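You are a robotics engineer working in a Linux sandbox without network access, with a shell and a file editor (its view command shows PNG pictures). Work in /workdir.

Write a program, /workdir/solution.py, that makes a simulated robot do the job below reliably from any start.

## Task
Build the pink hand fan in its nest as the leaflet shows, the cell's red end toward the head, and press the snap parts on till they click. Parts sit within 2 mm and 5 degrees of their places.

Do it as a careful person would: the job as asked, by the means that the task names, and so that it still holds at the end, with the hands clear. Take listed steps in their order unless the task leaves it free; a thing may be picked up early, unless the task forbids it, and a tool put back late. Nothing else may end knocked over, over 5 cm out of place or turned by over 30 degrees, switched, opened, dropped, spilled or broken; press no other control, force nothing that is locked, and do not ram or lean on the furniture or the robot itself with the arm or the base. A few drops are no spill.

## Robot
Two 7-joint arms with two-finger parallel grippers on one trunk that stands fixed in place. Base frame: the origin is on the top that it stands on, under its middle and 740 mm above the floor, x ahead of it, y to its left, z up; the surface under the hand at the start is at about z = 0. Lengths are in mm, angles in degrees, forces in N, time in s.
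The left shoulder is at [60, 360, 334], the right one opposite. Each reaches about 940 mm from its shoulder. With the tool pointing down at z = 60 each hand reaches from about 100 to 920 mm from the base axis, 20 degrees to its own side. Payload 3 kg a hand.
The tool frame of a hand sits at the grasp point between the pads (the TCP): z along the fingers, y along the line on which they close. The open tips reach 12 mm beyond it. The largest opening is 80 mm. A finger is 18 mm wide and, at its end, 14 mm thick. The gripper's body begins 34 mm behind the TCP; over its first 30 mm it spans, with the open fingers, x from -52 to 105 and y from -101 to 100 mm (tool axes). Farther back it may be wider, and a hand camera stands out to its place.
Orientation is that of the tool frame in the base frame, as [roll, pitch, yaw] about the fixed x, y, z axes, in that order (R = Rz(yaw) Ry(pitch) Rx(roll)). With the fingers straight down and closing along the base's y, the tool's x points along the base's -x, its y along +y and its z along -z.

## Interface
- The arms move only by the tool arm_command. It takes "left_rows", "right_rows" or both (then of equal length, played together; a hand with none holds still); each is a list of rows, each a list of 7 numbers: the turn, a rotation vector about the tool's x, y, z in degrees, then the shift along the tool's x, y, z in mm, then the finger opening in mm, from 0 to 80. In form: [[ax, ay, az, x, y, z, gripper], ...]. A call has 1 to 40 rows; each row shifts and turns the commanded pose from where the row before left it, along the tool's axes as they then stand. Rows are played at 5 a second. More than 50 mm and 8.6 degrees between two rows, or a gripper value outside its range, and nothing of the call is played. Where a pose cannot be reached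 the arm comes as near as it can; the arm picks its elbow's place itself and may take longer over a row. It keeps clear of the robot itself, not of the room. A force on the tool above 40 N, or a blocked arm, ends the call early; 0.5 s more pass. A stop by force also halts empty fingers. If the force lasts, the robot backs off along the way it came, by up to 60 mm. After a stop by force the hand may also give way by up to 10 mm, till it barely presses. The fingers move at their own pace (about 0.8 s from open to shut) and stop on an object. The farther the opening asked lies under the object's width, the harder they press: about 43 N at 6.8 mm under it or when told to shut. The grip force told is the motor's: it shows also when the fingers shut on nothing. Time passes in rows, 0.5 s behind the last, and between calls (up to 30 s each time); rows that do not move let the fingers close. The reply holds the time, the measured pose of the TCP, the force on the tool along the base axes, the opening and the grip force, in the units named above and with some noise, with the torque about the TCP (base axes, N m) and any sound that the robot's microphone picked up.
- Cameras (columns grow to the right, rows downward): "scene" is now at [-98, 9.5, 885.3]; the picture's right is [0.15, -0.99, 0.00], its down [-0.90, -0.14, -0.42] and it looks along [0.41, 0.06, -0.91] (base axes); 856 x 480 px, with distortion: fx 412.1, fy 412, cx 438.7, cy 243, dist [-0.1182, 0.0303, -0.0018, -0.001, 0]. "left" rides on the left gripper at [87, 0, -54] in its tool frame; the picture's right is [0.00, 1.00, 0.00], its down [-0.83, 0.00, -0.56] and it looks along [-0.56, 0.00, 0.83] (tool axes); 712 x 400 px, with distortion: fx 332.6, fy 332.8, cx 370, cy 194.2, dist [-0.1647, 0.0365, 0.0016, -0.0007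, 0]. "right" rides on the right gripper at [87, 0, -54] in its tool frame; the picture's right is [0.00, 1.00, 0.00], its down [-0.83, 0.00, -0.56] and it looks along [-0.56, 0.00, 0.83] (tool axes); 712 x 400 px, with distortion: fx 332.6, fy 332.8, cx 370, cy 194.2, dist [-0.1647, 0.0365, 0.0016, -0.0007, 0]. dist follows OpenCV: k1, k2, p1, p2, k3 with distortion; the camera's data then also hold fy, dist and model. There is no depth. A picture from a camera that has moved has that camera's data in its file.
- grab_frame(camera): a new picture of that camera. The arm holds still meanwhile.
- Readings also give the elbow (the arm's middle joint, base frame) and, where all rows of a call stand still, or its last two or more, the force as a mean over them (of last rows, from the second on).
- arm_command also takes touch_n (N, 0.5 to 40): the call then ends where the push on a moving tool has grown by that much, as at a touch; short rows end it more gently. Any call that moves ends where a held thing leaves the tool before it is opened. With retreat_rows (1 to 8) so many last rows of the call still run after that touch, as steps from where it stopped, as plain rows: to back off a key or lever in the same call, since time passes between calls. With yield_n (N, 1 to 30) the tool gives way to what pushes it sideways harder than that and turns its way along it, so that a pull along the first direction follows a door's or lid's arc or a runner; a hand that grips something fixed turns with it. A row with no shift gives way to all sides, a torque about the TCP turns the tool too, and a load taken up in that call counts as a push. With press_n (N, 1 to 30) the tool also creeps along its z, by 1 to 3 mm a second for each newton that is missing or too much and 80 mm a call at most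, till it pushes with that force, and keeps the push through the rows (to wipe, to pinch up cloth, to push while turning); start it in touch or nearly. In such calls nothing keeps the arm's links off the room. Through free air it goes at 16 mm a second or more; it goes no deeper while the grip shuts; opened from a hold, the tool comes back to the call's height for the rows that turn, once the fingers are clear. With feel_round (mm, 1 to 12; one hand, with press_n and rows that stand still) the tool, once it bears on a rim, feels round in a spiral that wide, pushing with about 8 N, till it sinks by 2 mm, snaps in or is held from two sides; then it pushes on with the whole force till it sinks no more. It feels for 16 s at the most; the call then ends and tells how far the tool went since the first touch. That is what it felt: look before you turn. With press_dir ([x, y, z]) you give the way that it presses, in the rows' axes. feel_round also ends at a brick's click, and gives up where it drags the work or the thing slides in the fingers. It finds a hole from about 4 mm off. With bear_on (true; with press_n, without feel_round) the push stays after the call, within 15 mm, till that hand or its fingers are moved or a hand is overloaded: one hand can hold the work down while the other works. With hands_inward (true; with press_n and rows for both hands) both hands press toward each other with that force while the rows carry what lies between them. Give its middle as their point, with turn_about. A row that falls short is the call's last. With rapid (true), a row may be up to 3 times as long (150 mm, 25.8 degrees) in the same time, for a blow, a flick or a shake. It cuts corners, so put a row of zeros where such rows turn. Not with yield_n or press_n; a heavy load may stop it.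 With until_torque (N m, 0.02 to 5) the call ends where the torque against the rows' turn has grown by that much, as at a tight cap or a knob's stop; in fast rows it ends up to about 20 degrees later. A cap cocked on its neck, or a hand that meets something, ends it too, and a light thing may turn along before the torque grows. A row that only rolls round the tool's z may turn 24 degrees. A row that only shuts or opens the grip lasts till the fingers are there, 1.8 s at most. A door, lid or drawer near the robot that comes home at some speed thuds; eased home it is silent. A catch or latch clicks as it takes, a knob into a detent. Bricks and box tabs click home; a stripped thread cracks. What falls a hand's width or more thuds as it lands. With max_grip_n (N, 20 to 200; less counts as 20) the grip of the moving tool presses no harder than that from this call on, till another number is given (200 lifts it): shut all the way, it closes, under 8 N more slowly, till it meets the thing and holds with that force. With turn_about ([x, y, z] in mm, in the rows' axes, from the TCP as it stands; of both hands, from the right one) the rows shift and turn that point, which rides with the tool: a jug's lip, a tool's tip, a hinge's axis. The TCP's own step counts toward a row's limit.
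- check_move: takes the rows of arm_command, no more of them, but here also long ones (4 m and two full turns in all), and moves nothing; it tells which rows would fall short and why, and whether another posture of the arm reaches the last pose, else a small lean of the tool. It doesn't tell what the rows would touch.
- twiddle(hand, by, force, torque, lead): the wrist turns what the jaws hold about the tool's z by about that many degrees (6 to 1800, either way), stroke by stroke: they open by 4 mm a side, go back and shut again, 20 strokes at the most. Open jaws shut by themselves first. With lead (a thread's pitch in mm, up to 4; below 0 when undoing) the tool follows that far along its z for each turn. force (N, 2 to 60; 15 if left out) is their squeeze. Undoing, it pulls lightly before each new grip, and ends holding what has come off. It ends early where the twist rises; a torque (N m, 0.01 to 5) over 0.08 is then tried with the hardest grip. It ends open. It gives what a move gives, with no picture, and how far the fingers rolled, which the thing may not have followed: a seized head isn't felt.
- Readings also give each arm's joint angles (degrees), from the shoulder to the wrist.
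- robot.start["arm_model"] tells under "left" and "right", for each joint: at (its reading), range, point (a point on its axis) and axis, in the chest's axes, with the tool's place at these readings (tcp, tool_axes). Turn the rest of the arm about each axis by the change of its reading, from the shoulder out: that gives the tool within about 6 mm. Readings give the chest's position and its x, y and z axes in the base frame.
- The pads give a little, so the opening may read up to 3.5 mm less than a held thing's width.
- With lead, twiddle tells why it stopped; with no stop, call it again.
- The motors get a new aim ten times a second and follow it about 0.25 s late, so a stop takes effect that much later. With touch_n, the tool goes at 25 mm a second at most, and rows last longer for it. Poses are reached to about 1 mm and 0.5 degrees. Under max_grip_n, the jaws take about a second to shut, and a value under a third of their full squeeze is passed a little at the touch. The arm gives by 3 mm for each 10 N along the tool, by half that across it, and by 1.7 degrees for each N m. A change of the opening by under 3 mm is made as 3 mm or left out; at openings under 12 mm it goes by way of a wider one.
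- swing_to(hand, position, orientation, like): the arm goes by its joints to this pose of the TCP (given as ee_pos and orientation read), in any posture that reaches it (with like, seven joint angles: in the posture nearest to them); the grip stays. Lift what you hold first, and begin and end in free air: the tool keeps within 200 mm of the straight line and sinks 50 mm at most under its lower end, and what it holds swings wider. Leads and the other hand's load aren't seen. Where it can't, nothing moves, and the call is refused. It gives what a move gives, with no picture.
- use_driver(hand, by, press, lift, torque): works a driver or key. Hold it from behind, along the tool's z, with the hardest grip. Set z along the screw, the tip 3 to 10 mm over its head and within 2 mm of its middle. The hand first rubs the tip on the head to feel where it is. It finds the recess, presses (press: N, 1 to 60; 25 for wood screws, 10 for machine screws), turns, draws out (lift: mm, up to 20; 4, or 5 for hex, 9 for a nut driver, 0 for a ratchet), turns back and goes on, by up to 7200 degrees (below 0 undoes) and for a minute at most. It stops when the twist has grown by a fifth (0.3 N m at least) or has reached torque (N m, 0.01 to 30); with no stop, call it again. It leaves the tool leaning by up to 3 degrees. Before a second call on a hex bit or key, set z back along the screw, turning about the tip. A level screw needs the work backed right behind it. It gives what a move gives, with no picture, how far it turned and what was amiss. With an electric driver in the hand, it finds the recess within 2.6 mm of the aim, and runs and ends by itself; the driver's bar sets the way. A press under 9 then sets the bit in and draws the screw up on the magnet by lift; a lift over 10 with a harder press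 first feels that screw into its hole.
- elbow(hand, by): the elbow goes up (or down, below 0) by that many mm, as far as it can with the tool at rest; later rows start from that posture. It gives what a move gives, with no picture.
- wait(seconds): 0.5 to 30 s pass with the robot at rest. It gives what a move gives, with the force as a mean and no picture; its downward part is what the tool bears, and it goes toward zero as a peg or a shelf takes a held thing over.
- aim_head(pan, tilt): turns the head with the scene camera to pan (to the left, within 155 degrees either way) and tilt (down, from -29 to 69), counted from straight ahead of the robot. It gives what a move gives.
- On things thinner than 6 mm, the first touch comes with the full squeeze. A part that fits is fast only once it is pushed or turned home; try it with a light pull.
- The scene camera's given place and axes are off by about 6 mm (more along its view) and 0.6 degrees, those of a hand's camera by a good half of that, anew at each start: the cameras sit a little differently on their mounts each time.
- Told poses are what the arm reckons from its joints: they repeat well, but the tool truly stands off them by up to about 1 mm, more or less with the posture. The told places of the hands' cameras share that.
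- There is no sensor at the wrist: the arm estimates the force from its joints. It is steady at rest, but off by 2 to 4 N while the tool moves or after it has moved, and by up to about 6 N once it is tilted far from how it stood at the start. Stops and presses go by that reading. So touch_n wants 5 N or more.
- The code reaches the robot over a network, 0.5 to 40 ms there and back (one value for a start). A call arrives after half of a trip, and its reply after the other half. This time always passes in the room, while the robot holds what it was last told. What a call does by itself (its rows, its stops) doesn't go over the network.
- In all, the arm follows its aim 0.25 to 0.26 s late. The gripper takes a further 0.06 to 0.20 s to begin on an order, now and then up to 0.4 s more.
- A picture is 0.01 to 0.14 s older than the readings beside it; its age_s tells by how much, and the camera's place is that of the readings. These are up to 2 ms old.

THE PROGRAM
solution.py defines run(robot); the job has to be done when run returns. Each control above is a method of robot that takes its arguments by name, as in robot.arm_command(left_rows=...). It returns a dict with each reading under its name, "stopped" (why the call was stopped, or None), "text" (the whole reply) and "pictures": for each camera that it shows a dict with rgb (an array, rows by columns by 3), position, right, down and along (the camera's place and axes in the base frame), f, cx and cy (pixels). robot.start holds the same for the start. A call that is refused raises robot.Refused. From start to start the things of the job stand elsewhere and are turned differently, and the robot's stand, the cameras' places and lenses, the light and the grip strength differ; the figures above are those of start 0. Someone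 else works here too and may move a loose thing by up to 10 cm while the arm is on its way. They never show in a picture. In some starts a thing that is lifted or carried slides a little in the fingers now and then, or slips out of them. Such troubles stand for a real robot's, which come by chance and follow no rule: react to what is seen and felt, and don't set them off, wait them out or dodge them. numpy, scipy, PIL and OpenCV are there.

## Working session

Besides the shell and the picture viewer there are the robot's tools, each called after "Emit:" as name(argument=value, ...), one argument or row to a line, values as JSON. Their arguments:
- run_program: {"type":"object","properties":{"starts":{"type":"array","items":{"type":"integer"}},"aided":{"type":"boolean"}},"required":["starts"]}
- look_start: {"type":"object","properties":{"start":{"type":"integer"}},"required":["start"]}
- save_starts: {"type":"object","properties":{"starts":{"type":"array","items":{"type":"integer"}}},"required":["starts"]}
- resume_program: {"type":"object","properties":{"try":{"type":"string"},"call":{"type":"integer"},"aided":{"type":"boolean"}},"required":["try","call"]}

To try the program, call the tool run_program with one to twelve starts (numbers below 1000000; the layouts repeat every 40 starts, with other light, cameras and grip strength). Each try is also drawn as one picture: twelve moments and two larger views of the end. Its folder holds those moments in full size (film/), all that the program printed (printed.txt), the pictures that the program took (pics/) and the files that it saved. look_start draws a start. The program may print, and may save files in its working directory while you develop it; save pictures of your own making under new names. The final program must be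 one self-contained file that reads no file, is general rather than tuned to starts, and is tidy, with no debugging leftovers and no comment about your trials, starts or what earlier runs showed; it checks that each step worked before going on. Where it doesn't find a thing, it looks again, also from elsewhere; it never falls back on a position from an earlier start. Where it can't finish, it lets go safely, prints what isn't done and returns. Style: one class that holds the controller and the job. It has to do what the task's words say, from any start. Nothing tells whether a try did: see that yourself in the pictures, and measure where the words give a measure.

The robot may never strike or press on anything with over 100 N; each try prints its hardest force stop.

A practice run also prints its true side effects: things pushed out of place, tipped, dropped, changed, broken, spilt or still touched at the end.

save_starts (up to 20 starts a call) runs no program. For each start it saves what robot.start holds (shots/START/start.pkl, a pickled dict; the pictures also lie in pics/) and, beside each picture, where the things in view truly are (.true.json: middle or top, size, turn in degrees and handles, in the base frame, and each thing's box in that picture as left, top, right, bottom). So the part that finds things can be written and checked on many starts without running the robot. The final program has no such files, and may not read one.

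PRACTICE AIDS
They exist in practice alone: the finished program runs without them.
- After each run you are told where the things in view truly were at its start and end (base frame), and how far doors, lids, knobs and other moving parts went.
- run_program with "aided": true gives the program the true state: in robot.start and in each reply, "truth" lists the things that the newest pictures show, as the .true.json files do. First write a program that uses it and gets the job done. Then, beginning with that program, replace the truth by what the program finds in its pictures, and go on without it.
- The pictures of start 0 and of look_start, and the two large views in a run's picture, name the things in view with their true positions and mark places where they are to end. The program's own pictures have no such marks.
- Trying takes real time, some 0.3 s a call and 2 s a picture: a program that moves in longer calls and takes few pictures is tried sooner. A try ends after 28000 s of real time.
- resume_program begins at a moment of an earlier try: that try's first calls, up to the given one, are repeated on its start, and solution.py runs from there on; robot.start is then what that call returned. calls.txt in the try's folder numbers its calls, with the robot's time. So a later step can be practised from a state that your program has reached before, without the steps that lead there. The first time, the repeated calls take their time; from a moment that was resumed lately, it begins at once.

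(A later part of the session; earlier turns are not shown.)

Emit:
run_program(
  starts=[1000,1002,1003,1006,1009,1010,1018,1020,1021,1022,1023,1036],
  aided=true,
)

```text
start 1000: the program ran to its end; ended at 581 s after 450 calls; force stops 0; side effects: none; picture: runs/041_start1000/film.png
truly, at the start (base frame, mm): fan back shell middle [221.0, 248.0, 10.0], turned -90.0 degrees; small fan motor middle [367.0, -139.0, 13.0], turned 31.0 degrees; switch board middle [151.0, 32.0, 10.0], turned -8.0 degrees; motor clamp ring middle [340.0, -82.0, 5.0], turned 143.0 degrees; six-bladed rotor middle [338.0, -265.0, 7.0], turned 21.0 degrees; front guard middle [406.0, 361.0, 16.0], turned -105.0 degrees; guard badge middle [140.0, -240.0, 5.0], turned 80.0 degrees; rechargeable cell middle [262.0, -23.0, 9.0], turned 106.0 degrees; handle shell middle [277.0, 399.0, 9.0], turned -19.0 degrees; push button middle [208.0, -196.0, 5.0], turned -66.0 degrees; hand fan leaflet middle [560.0, 47.0, 133.0], turned -89.0 degrees; cell rest middle [238.0, -85.0, 9.0], turned -90.0 degrees
truly, at the end (base frame, mm): fan back shell middle [303.0, 80.0, 20.0], turned -90.0 degrees; motor clamp ring middle [363.0, 80.0, 24.0], turned 163.0 degrees; six-bladed rotor middle [363.0, 80.0, 37.0], turned 93.0 degrees; front guard middle [363.0, 80.0, 40.0], turned -146.0 degrees; guard badge middle [363.0, 80.0, 53.0], turned -169.0 degrees; handle shell middle [254.0, 80.0, 29.0], turned -90.0 degrees; push button middle [295.0, 80.0, 43.0], turned -66.0 degrees
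The fan is built.
real 617 cpu 75

start 1002: the program ran to its end; ended at 570 s after 468 calls; force stops 0; side effects: none; picture: runs/041_start1002/film.png
truly, at the start (base frame, mm): fan back shell middle [349.0, 194.0, 10.0], turned 86.0 degrees; small fan motor middle [406.0, -166.0, 13.0], turned -104.0 degrees; switch board middle [423.0, -291.0, 10.0], turned 19.0 degrees; motor clamp ring middle [465.0, -138.0, 5.0], turned 31.0 degrees; six-bladed rotor middle [242.0, -289.0, 7.0], turned -57.0 degrees; front guard middle [234.0, 328.0, 16.0], turned 68.0 degrees; guard badge middle [174.0, -123.0, 5.0], turned 18.0 degrees; rechargeable cell middle [331.0, -30.0, 19.0], turned 167.0 degrees; handle shell middle [554.0, 366.0, 9.0], turned -55.0 degrees; push button middle [475.0, -237.0, 5.0], turned 84.0 degrees; hand fan leaflet middle [619.0, 21.0, 133.0], turned -91.0 degrees; unfinished fan middle [381.0, -463.0, 34.0], turned -93.0 degrees; unfinished fan middle [466.0, -548.0, 34.0], turned -87.0 degrees; cell rest middle [288.0, -135.0, 9.0], turned -90.0 degrees; unfinished fan middle [291.0, -549.0, 34.0], turned -85.0 degrees
truly, at the end (base frame, mm): fan back shell middle [354.0, 30.0, 20.0], turned -90.0 degrees; six-bladed rotor middle [413.0, 30.0, 37.0], turned 35.0 degrees; front guard middle [414.0, 30.0, 40.0], turned -92.0 degrees; guard badge middle [414.0, 30.0, 53.0], turned 98.0 degrees; rechargeable cell middle [288.0, 30.0, 24.0], turned -90.0 degrees; handle shell middle [305.0, 30.0, 29.0], turned -90.0 degrees; push button middle [345.0, 30.0, 43.0], turned 64.0 degrees
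The fan is built.
real 591 cpu 60

start 1003: the program ran to its end; ended at 529 s after 432 calls; force stops 0; side effects: none; picture: runs/041_start1003/film.png
truly, at the start (base frame, mm): fan back shell middle [366.0, 215.0, 10.0], turned -85.0 degrees; small fan motor middle [104.0, -220.0, 13.0], turned -98.0 degrees; switch board middle [257.0, -257.0, 10.0], turned -152.0 degrees; motor clamp ring middle [423.0, -329.0, 5.0], turned 14.0 degrees; six-bladed rotor middle [295.0, -319.0, 7.0], turned -110.0 degrees; front guard middle [538.0, 393.0, 16.0], turned -160.0 degrees; guard badge middle [407.0, -227.0, 5.0], turned 151.0 degrees; rechargeable cell middle [396.0, 26.0, 19.0], turned -65.0 degrees; handle shell middle [361.0, 375.0, 9.0], turned -18.0 degrees; push button middle [455.0, -107.0, 5.0], turned -35.0 degrees; hand fan leaflet middle [610.0, 54.0, 133.0], turned -88.0 degrees; unfinished fan middle [381.0, -463.0, 34.0], turned -93.0 degrees; unfinished fan middle [466.0, -547.0, 34.0], turned -87.0 degrees; cell rest middle [288.0, -135.0, 9.0], turned -90.0 degrees
truly, at the end (base frame, mm): fan back shell middle [354.0, 31.0, 20.0], turned -90.0 degrees; switch board middle [342.0, 31.0, 34.0], turned -89.0 degrees; six-bladed rotor middle [413.0, 31.0, 37.0], turned -30.0 degrees; front guard middle [414.0, 31.0, 40.0], turned 160.0 degrees; guard badge middle [414.0, 31.0, 53.0], turned 171.0 degrees; rechargeable cell middle [288.0, 30.0, 24.0], turned -90.0 degrees; handle shell middle [305.0, 30.0, 29.0], turned -90.0 degrees; push button middle [346.0, 31.0, 43.0], turned -15.0 degrees
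The fan is built.
real 569 cpu 58

start 1006: the program ran to its end; ended at 595 s after 467 calls; force stops 0; side effects: none; picture: runs/041_start1006/film.png
truly, at the start (base frame, mm): fan back shell middle [244.0, 68.0, 10.0], turned -63.0 degrees; small fan motor middle [97.0, -104.0, 13.0], turned -176.0 degrees; switch board middle [286.0, -319.0, 10.0], turned 119.0 degrees; motor clamp ring middle [391.0, -281.0, 5.0], turned 158.0 degrees; six-bladed rotor middle [322.0, -397.0, 7.0], turned -91.0 degrees; front guard middle [345.0, 330.0, 16.0], turned 65.0 degrees; guard badge middle [536.0, -385.0, 5.0], turned -79.0 degrees; handle shell middle [284.0, 209.0, 9.0], turned -89.0 degrees; push button middle [89.0, -238.0, 5.0], turned 168.0 degrees; hand fan leaflet middle [550.0, -62.0, 133.0], turned -89.0 degrees; unfinished fan middle [331.0, -563.0, 34.0], turned -93.0 degrees; unfinished fan middle [416.0, -647.0, 34.0], turned -87.0 degrees; unfinished fan middle [241.0, -649.0, 34.0], turned -85.0 degrees; unfinished fan middle [416.0, -728.0, 34.0], turned -92.0 degrees; cell rest middle [238.0, -235.0, 9.0], turned -90.0 degrees; unfinished fan middle [241.0, -722.0, 34.0], turned -94.0 degrees
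truly, at the end (base frame, mm): fan back shell middle [304.0, -70.0, 20.0], turned -90.0 degrees; six-bladed rotor middle [363.0, -71.0, 37.0], turned 84.0 degrees; front guard middle [364.0, -71.0, 40.0], turned 25.0 degrees; guard badge middle [364.0, -71.0, 53.0], turned -119.0 degrees; handle shell middle [255.0, -70.0, 29.0], turned -90.0 degrees; push button middle [296.0, -70.0, 43.0], turned 41.0 degrees
The fan is built.
real 598 cpu 66

start 1009: the program ran to its end; ended at 531 s after 431 calls; force stops 0; side effects: none; picture: runs/041_start1009/film.png
truly, at the start (base frame, mm): fan back shell middle [361.0, 213.0, 10.0], turned -102.0 degrees; small fan motor middle [412.0, -299.0, 13.0], turned 78.0 degrees; switch board middle [217.0, -228.0, 10.0], turned 97.0 degrees; motor clamp ring middle [425.0, -78.0, 5.0], turned 73.0 degrees; six-bladed rotor middle [550.0, -281.0, 7.0], turned 82.0 degrees; front guard middle [466.0, 361.0, 16.0], turned -76.0 degrees; guard badge middle [137.0, -80.0, 5.0], turned 129.0 degrees; rechargeable cell middle [290.0, -384.0, 9.0], turned -91.0 degrees; handle shell middle [260.0, 352.0, 9.0], turned -124.0 degrees; push button middle [191.0, 84.0, 5.0], turned 25.0 degrees; hand fan leaflet middle [627.0, 30.0, 133.0], turned -90.0 degrees; unfinished fan middle [381.0, -463.0, 34.0], turned -93.0 degrees
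truly, at the end (base frame, mm): fan back shell middle [354.0, 30.0, 20.0], turned -90.0 degrees; six-bladed rotor middle [413.0, 30.0, 37.0], turned 146.0 degrees; front guard middle [414.0, 30.0, 40.0], turned -76.0 degrees; guard badge middle [414.0, 30.0, 53.0], turned 124.0 degrees; rechargeable cell middle [288.0, 30.0, 24.0], turned -90.0 degrees; handle shell middle [305.0, 30.0, 29.0], turned -90.0 degrees; push button middle [346.0, 30.0, 43.0], turned -14.0 degrees
The fan is built.
real 568 cpu 61

start 1010: the program ran to its end; ended at 577 s after 469 calls; force stops 0; side effects: none; picture: runs/041_start1010/film.png
truly, at the start (base frame, mm): fan back shell middle [307.0, 236.0, 10.0], turned -82.0 degrees; small fan motor middle [357.0, -206.0, 13.0], turned -144.0 degrees; switch board middle [307.0, -262.0, 10.0], turned -88.0 degrees; motor clamp ring middle [392.0, -24.0, 5.0], turned -104.0 degrees; six-bladed rotor middle [42.0, -204.0, 7.0], turned -46.0 degrees; front guard middle [373.0, 409.0, 16.0], turned -30.0 degrees; guard badge middle [113.0, 25.0, 5.0], turned -159.0 degrees; rechargeable cell middle [361.0, -87.0, 9.0], turned -43.0 degrees; handle shell middle [27.0, 206.0, 9.0], turned 10.0 degrees; push button middle [381.0, -279.0, 5.0], turned 60.0 degrees; hand fan leaflet middle [556.0, 70.0, 133.0], turned -88.0 degrees; unfinished fan middle [331.0, -413.0, 34.0], turned -93.0 degrees; unfinished fan middle [416.0, -498.0, 34.0], turned -87.0 degrees; cell rest middle [238.0, -85.0, 9.0], turned -90.0 degrees; unfinished fan middle [416.0, -578.0, 34.0], turned -92.0 degrees
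truly, at the end (base frame, mm): fan back shell middle [304.0, 81.0, 20.0], turned -90.0 degrees; switch board middle [292.0, 81.0, 34.0], turned -90.0 degrees; six-bladed rotor middle [363.0, 80.0, 37.0], turned 29.0 degrees; front guard middle [364.0, 81.0, 40.0], turned -50.0 degrees; guard badge middle [364.0, 81.0, 53.0], turned -53.0 degrees; rechargeable cell middle [238.0, 81.0, 24.0], turned -90.0 degrees; handle shell middle [255.0, 80.0, 29.0], turned -90.0 degrees; push button middle [296.0, 81.0, 43.0], turned 101.0 degrees
The fan is built.
real 602 cpu 70

start 1018: the program ran to its end; ended at 631 s after 475 calls; force stops 0; side effects: none; picture: runs/041_start1018/film.png
truly, at the start (base frame, mm): fan back shell middle [513.0, 301.0, 10.0], turned 26.0 degrees; small fan motor middle [415.0, -170.0, 13.0], turned -100.0 degrees; switch board middle [310.0, -355.0, 10.0], turned -134.0 degrees; six-bladed rotor middle [499.0, -386.0, 7.0], turned 152.0 degrees; front guard middle [315.0, 312.0, 16.0], turned -98.0 degrees; guard badge middle [424.0, -279.0, 5.0], turned 8.0 degrees; rechargeable cell middle [322.0, -446.0, 9.0], turned -16.0 degrees; handle shell middle [155.0, -123.0, 9.0], turned -170.0 degrees; push button middle [410.0, -392.0, 5.0], turned 124.0 degrees; hand fan leaflet middle [627.0, -70.0, 133.0], turned -90.0 degrees; unfinished fan middle [381.0, -563.0, 34.0], turned -93.0 degrees; cell rest middle [288.0, -235.0, 9.0], turned -90.0 degrees; unfinished fan middle [291.0, -649.0, 34.0], turned -85.0 degrees; unfinished fan middle [466.0, -648.0, 34.0], turned -87.0 degrees; unfinished fan middle [291.0, -722.0, 34.0], turned -94.0 degrees; unfinished fan middle [466.0, -728.0, 34.0], turned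 -92.0 degrees
truly, at the end (base frame, mm): fan back shell middle [353.0, -71.0, 20.0], turned -90.0 degrees; six-bladed rotor middle [412.0, -70.0, 37.0], turned 150.0 degrees; front guard middle [413.0, -71.0, 40.0], turned -118.0 degrees; guard badge middle [413.0, -71.0, 53.0], turned 29.0 degrees; rechargeable cell middle [287.0, -71.0, 25.0], turned -90.0 degrees; handle shell middle [304.0, -71.0, 29.0], turned -90.0 degrees; push button middle [346.0, -70.0, 43.0], turned 124.0 degrees
The fan is built.
real 686 cpu 97

start 1020: the program ran to its end; ended at 635 s after 493 calls; force stops 0; side effects: none; picture: runs/041_start1020/film.png
truly, at the start (base frame, mm): fan back shell middle [319.0, 152.0, 10.0], turned -94.0 degrees; small fan motor middle [118.0, -174.0, 13.0], turned -112.0 degrees; switch board middle [345.0, -116.0, 10.0], turned 83.0 degrees; motor clamp ring middle [380.0, -180.0, 5.0], turned 97.0 degrees; six-bladed rotor middle [335.0, -390.0, 7.0], turned 110.0 degrees; front guard middle [380.0, 350.0, 16.0], turned -14.0 degrees; guard badge middle [519.0, -299.0, 5.0], turned 118.0 degrees; rechargeable cell middle [385.0, -249.0, 9.0], turned -27.0 degrees; handle shell middle [189.0, 291.0, 9.0], turned 180.0 degrees; push button middle [152.0, -297.0, 5.0], turned -110.0 degrees; hand fan leaflet middle [577.0, -20.0, 133.0], turned -90.0 degrees; unfinished fan middle [331.0, -513.0, 34.0], turned -93.0 degrees; cell rest middle [238.0, -185.0, 9.0], turned -90.0 degrees; unfinished fan middle [416.0, -597.0, 34.0], turned -87.0 degrees
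truly, at the end (base frame, mm): fan back shell middle [304.0, -20.0, 20.0], turned -90.0 degrees; motor clamp ring middle [364.0, -20.0, 24.0], turned 117.0 degrees; six-bladed rotor middle [364.0, -20.0, 37.0], turned 151.0 degrees; front guard middle [364.0, -20.0, 40.0], turned -54.0 degrees; guard badge middle [364.0, -20.0, 53.0], turned 38.0 degrees; handle shell middle [255.0, -20.0, 29.0], turned -90.0 degrees; push button middle [296.0, -20.0, 43.0], turned -18.0 degrees
The fan is built.
real 650 cpu 77

start 1021: the program ran to its end; ended at 462 s after 333 calls; force stops 0; side effects: none; picture: runs/041_start1021/film.png
truly, at the start (base frame, mm): fan back shell middle [313.0, 530.0, 10.0], turned -92.0 degrees; small fan motor middle [340.0, 49.0, 13.0], turned 12.0 degrees; motor clamp ring middle [63.0, 83.0, 5.0], turned 58.0 degrees; six-bladed rotor middle [566.0, 45.0, 7.0], turned 160.0 degrees; front guard middle [449.0, 702.0, 16.0], turned -92.0 degrees; guard badge middle [123.0, 170.0, 5.0], turned -30.0 degrees; push button middle [133.0, 70.0, 5.0], turned -47.0 degrees; hand fan leaflet middle [618.0, 351.0, 133.0], turned -89.0 degrees; unfinished fan middle [381.0, -163.0, 34.0], turned -93.0 degrees; unfinished fan middle [466.0, -248.0, 34.0], turned -87.0 degrees; cell rest middle [288.0, 165.0, 9.0], turned -90.0 degrees; unfinished fan middle [291.0, -249.0, 34.0], turned -85.0 degrees; unfinished fan middle [466.0, -328.0, 34.0], turned -92.0 degrees
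truly, at the end (base frame, mm): fan back shell middle [354.0, 329.0, 20.0], turned -90.0 degrees; switch board middle [385.0, 157.0, 10.0], turned -135.0 degrees; six-bladed rotor middle [414.0, 329.0, 37.0], turned -148.0 degrees; front guard middle [414.0, 329.0, 40.0], turned -135.0 degrees; guard badge middle [414.0, 329.0, 53.0], turned -91.0 degrees; rechargeable cell middle [137.0, 492.0, 9.0], turned 134.0 degrees; handle shell middle [177.0, 657.0, 9.0], turned 142.0 degrees; push button middle [133.0, 70.0, 5.0], turned -47.0 degrees
Stopped: the cell can't be reached. Not fitted: cell, switch board, handle shell, push button.
real 505 cpu 61

start 1022: the program ran to its end; ended at 230 s after 130 calls; force stops 0; side effects: none; picture: runs/041_start1022/film.png
truly, at the start (base frame, mm): fan back shell middle [379.0, 176.0, 10.0], turned -84.0 degrees; small fan motor middle [194.0, -5.0, 13.0], turned 111.0 degrees; switch board middle [341.0, -333.0, 10.0], turned 46.0 degrees; motor clamp ring middle [156.0, -156.0, 5.0], turned 75.0 degrees; six-bladed rotor middle [474.0, -228.0, 7.0], turned -79.0 degrees; front guard middle [241.0, 363.0, 16.0], turned -143.0 degrees; guard badge middle [298.0, -341.0, 5.0], turned 56.0 degrees; rechargeable cell middle [426.0, -112.0, 9.0], turned 109.0 degrees; handle shell middle [176.0, 179.0, 9.0], turned -7.0 degrees; push button middle [296.0, -64.0, 5.0], turned 166.0 degrees; hand fan leaflet middle [617.0, 68.0, 133.0], turned -89.0 degrees; unfinished fan middle [381.0, -463.0, 34.0], turned -93.0 degrees; unfinished fan middle [466.0, -547.0, 34.0], turned -87.0 degrees; unfinished fan middle [466.0, -628.0, 34.0], turned -92.0 degrees
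truly, at the end (base frame, mm): fan back shell middle [386.0, 117.0, 17.0], turned -89.0 degrees; small fan motor middle [194.0, -5.0, 13.0], turned 111.0 degrees; switch board middle [341.0, -333.0, 10.0], turned 46.0 degrees; motor clamp ring middle [156.0, -156.0, 5.0], turned 75.0 degrees; six-bladed rotor middle [474.0, -228.0, 7.0], turned -79.0 degrees; front guard middle [241.0, 363.0, 16.0], turned -143.0 degrees; guard badge middle [298.0, -341.0, 5.0], turned 56.0 degrees; rechargeable cell middle [400.0, -175.0, 9.0], turned -22.0 degrees; handle shell middle [176.0, 179.0, 9.0], turned -7.0 degrees; push button middle [296.0, -64.0, 5.0], turned 166.0 degrees
Stopped: the back shell can't be reached. Not fitted: back shell, motor, clamp ring, rotor, front guard, badge, cell, switch board, handle shell, push button.
real 316 cpu 72

start 1023: the program ran to its end; ended at 604 s after 467 calls; force stops 0; side effects: none; picture: runs/041_start1023/film.png
truly, at the start (base frame, mm): fan back shell middle [343.0, 254.0, 10.0], turned -79.0 degrees; small fan motor middle [414.0, -82.0, 13.0], turned -99.0 degrees; switch board middle [241.0, -218.0, 20.0], turned -56.0 degrees; motor clamp ring middle [445.0, -195.0, 5.0], turned -29.0 degrees; six-bladed rotor middle [583.0, -264.0, 7.0], turned 99.0 degrees; front guard middle [453.0, 451.0, 16.0], turned 21.0 degrees; guard badge middle [245.0, -203.0, 5.0], turned 89.0 degrees; rechargeable cell middle [166.0, -64.0, 9.0], turned 141.0 degrees; handle shell middle [259.0, 397.0, 9.0], turned 0.0 degrees; push button middle [141.0, -145.0, 5.0], turned -125.0 degrees; hand fan leaflet middle [595.0, 46.0, 133.0], turned -91.0 degrees; unfinished fan middle [381.0, -413.0, 34.0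], turned -93.0 degrees; cell rest middle [288.0, -85.0, 9.0], turned -90.0 degrees; unfinished fan middle [466.0, -498.0, 34.0], turned -87.0 degrees
truly, at the end (base frame, mm): fan back shell middle [353.0, 80.0, 20.0], turned -90.0 degrees; motor clamp ring middle [413.0, 80.0, 24.0], turned -9.0 degrees; six-bladed rotor middle [413.0, 80.0, 37.0], turned 92.0 degrees; front guard middle [413.0, 80.0, 40.0], turned 1.0 degrees; guard badge middle [413.0, 80.0, 53.0], turned 128.0 degrees; handle shell middle [305.0, 80.0, 29.0], turned -90.0 degrees; push button middle [345.0, 80.0, 43.0], turned -45.0 degrees
The fan is built.
real 652 cpu 83

start 1036: the program ran to its end; ended at 554 s after 435 calls; force stops 0; side effects: none; picture: runs/041_start1036/film.png
truly, at the start (base frame, mm): fan back shell middle [358.0, 110.0, 10.0], turned -86.0 degrees; small fan motor middle [214.0, -374.0, 13.0], turned -65.0 degrees; switch board middle [199.0, 17.0, 10.0], turned -47.0 degrees; motor clamp ring middle [199.0, -253.0, 5.0], turned -32.0 degrees; six-bladed rotor middle [345.0, -397.0, 7.0], turned 35.0 degrees; front guard middle [457.0, 241.0, 16.0], turned 92.0 degrees; guard badge middle [157.0, -85.0, 5.0], turned 171.0 degrees; rechargeable cell middle [108.0, -136.0, 9.0], turned -176.0 degrees; handle shell middle [314.0, 274.0, 9.0], turned -144.0 degrees; hand fan leaflet middle [615.0, -77.0, 133.0], turned -90.0 degrees; cell rest middle [288.0, -185.0, 9.0], turned -90.0 degrees; unfinished fan middle [381.0, -513.0, 34.0], turned -93.0 degrees
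truly, at the end (base frame, mm): fan back shell middle [353.0, -20.0, 20.0], turned -90.0 degrees; six-bladed rotor middle [413.0, -19.0, 37.0], turned -89.0 degrees; front guard middle [413.0, -20.0, 40.0], turned 112.0 degrees; guard badge middle [413.0, -20.0, 53.0], turned 171.0 degrees; rechargeable cell middle [287.0, -20.0, 25.0], turned -90.0 degrees; handle shell middle [305.0, -20.0, 29.0], turned -90.0 degrees; push button middle [346.0, -19.0, 43.0], turned 102.0 degrees
The fan is built.
real 591 cpu 73
```

```bash
cd /workdir; dev/sm 041
```

```text
## 041_start1000
  route right [277. 400.  66.] None 0 1.6
  route right [277. 400.  66.] None 0 2.1
  REFUSED swing_to left [254.  80.  87.]
  REFUSED swing_to left [369.  47. 133.]
## 041_start1002
 take False 176 40.0 0.0
  REFUSED swing_to right [233. 328.  87.]
  REFUSED swing_to right [254. 325. 166.]
  HEARD snap 429
## 041_start1003
## 041_start1006
 search -> True
  REFUSED swing_to right [ 535. -385.  164.]
  REFUSED swing_to right [ 461. -491.  108.]
  REFUSED swing_to left [  96. -210.   59.]
  REFUSED swing_to left [  91. -209.   59.]
  REFUSED swing_to left [  96. -210.   67.]
  REFUSED swing_to left [  91. -209.   59.]
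  STOP 376 swing_to stopped : the arm was blocked (arm near the robot's body)
## 041_start1009
 unsure cell False
 search -> True
  STOP 230 arm_command stopped in row 3 : the held thing left the tool
 take False 231 0.0 24.1
 unsure handle shell True
  REFUSED swing_to left [414.  31. 110.]
  REFUSED swing_to left [440. 189.  82.]
  HEARD snap 398
## 041_start1010
## 041_start1018
  REFUSED swing_to left [409. 273. 240.]
 unsure motor False
 search -> True
  REFUSED swing_to right [ 499. -386.   71.]
  HEARD snap 440
## 041_start1020
 take False 409 30.6 0.1
## 041_start1021
  REFUSED swing_to left [350. 327.  92.]
  STOP 235 swing_to stopped : the held thing left the tool
 insert False ([441.0, 608.0, 16.0], [0.0, 32.0], -94.0, 0)
 search -> True
 grip cell None 0.8
Stopped: the cell can't be reached. Not fitted: cell, switch board, handle shell, push button.
Traceback (most recent call last):
RuntimeError: the cell can't be reached
## 041_start1022
  STOP 74 swing_to stopped : the held thing left the tool
 insert False ([351.0, 38.0, 25.0], [9.0, 41.0], -85.0, 5)
 grip back shell None 0.5
  STOP 113 swing_to stopped : the held thing left the tool
 insert False ([386.0, 117.0, 17.0], [0.0, 35.0], -89.0, 9)
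 grip back shell None 0.4
 grip back shell None 0.3
 grip back shell None 0.4
Stopped: the back shell can't be reached. Not fitted: back shell, motor, clamp ring, rotor, front guard, badge
Traceback (most recent call last):
## 041_start1023
## 041_start1036
 search -> True
 take False 114 39.4 0.2
  REFUSED swing_to right [414. -21.  82.]
  REFUSED swing_to right [ 396. -115.   93.]
```

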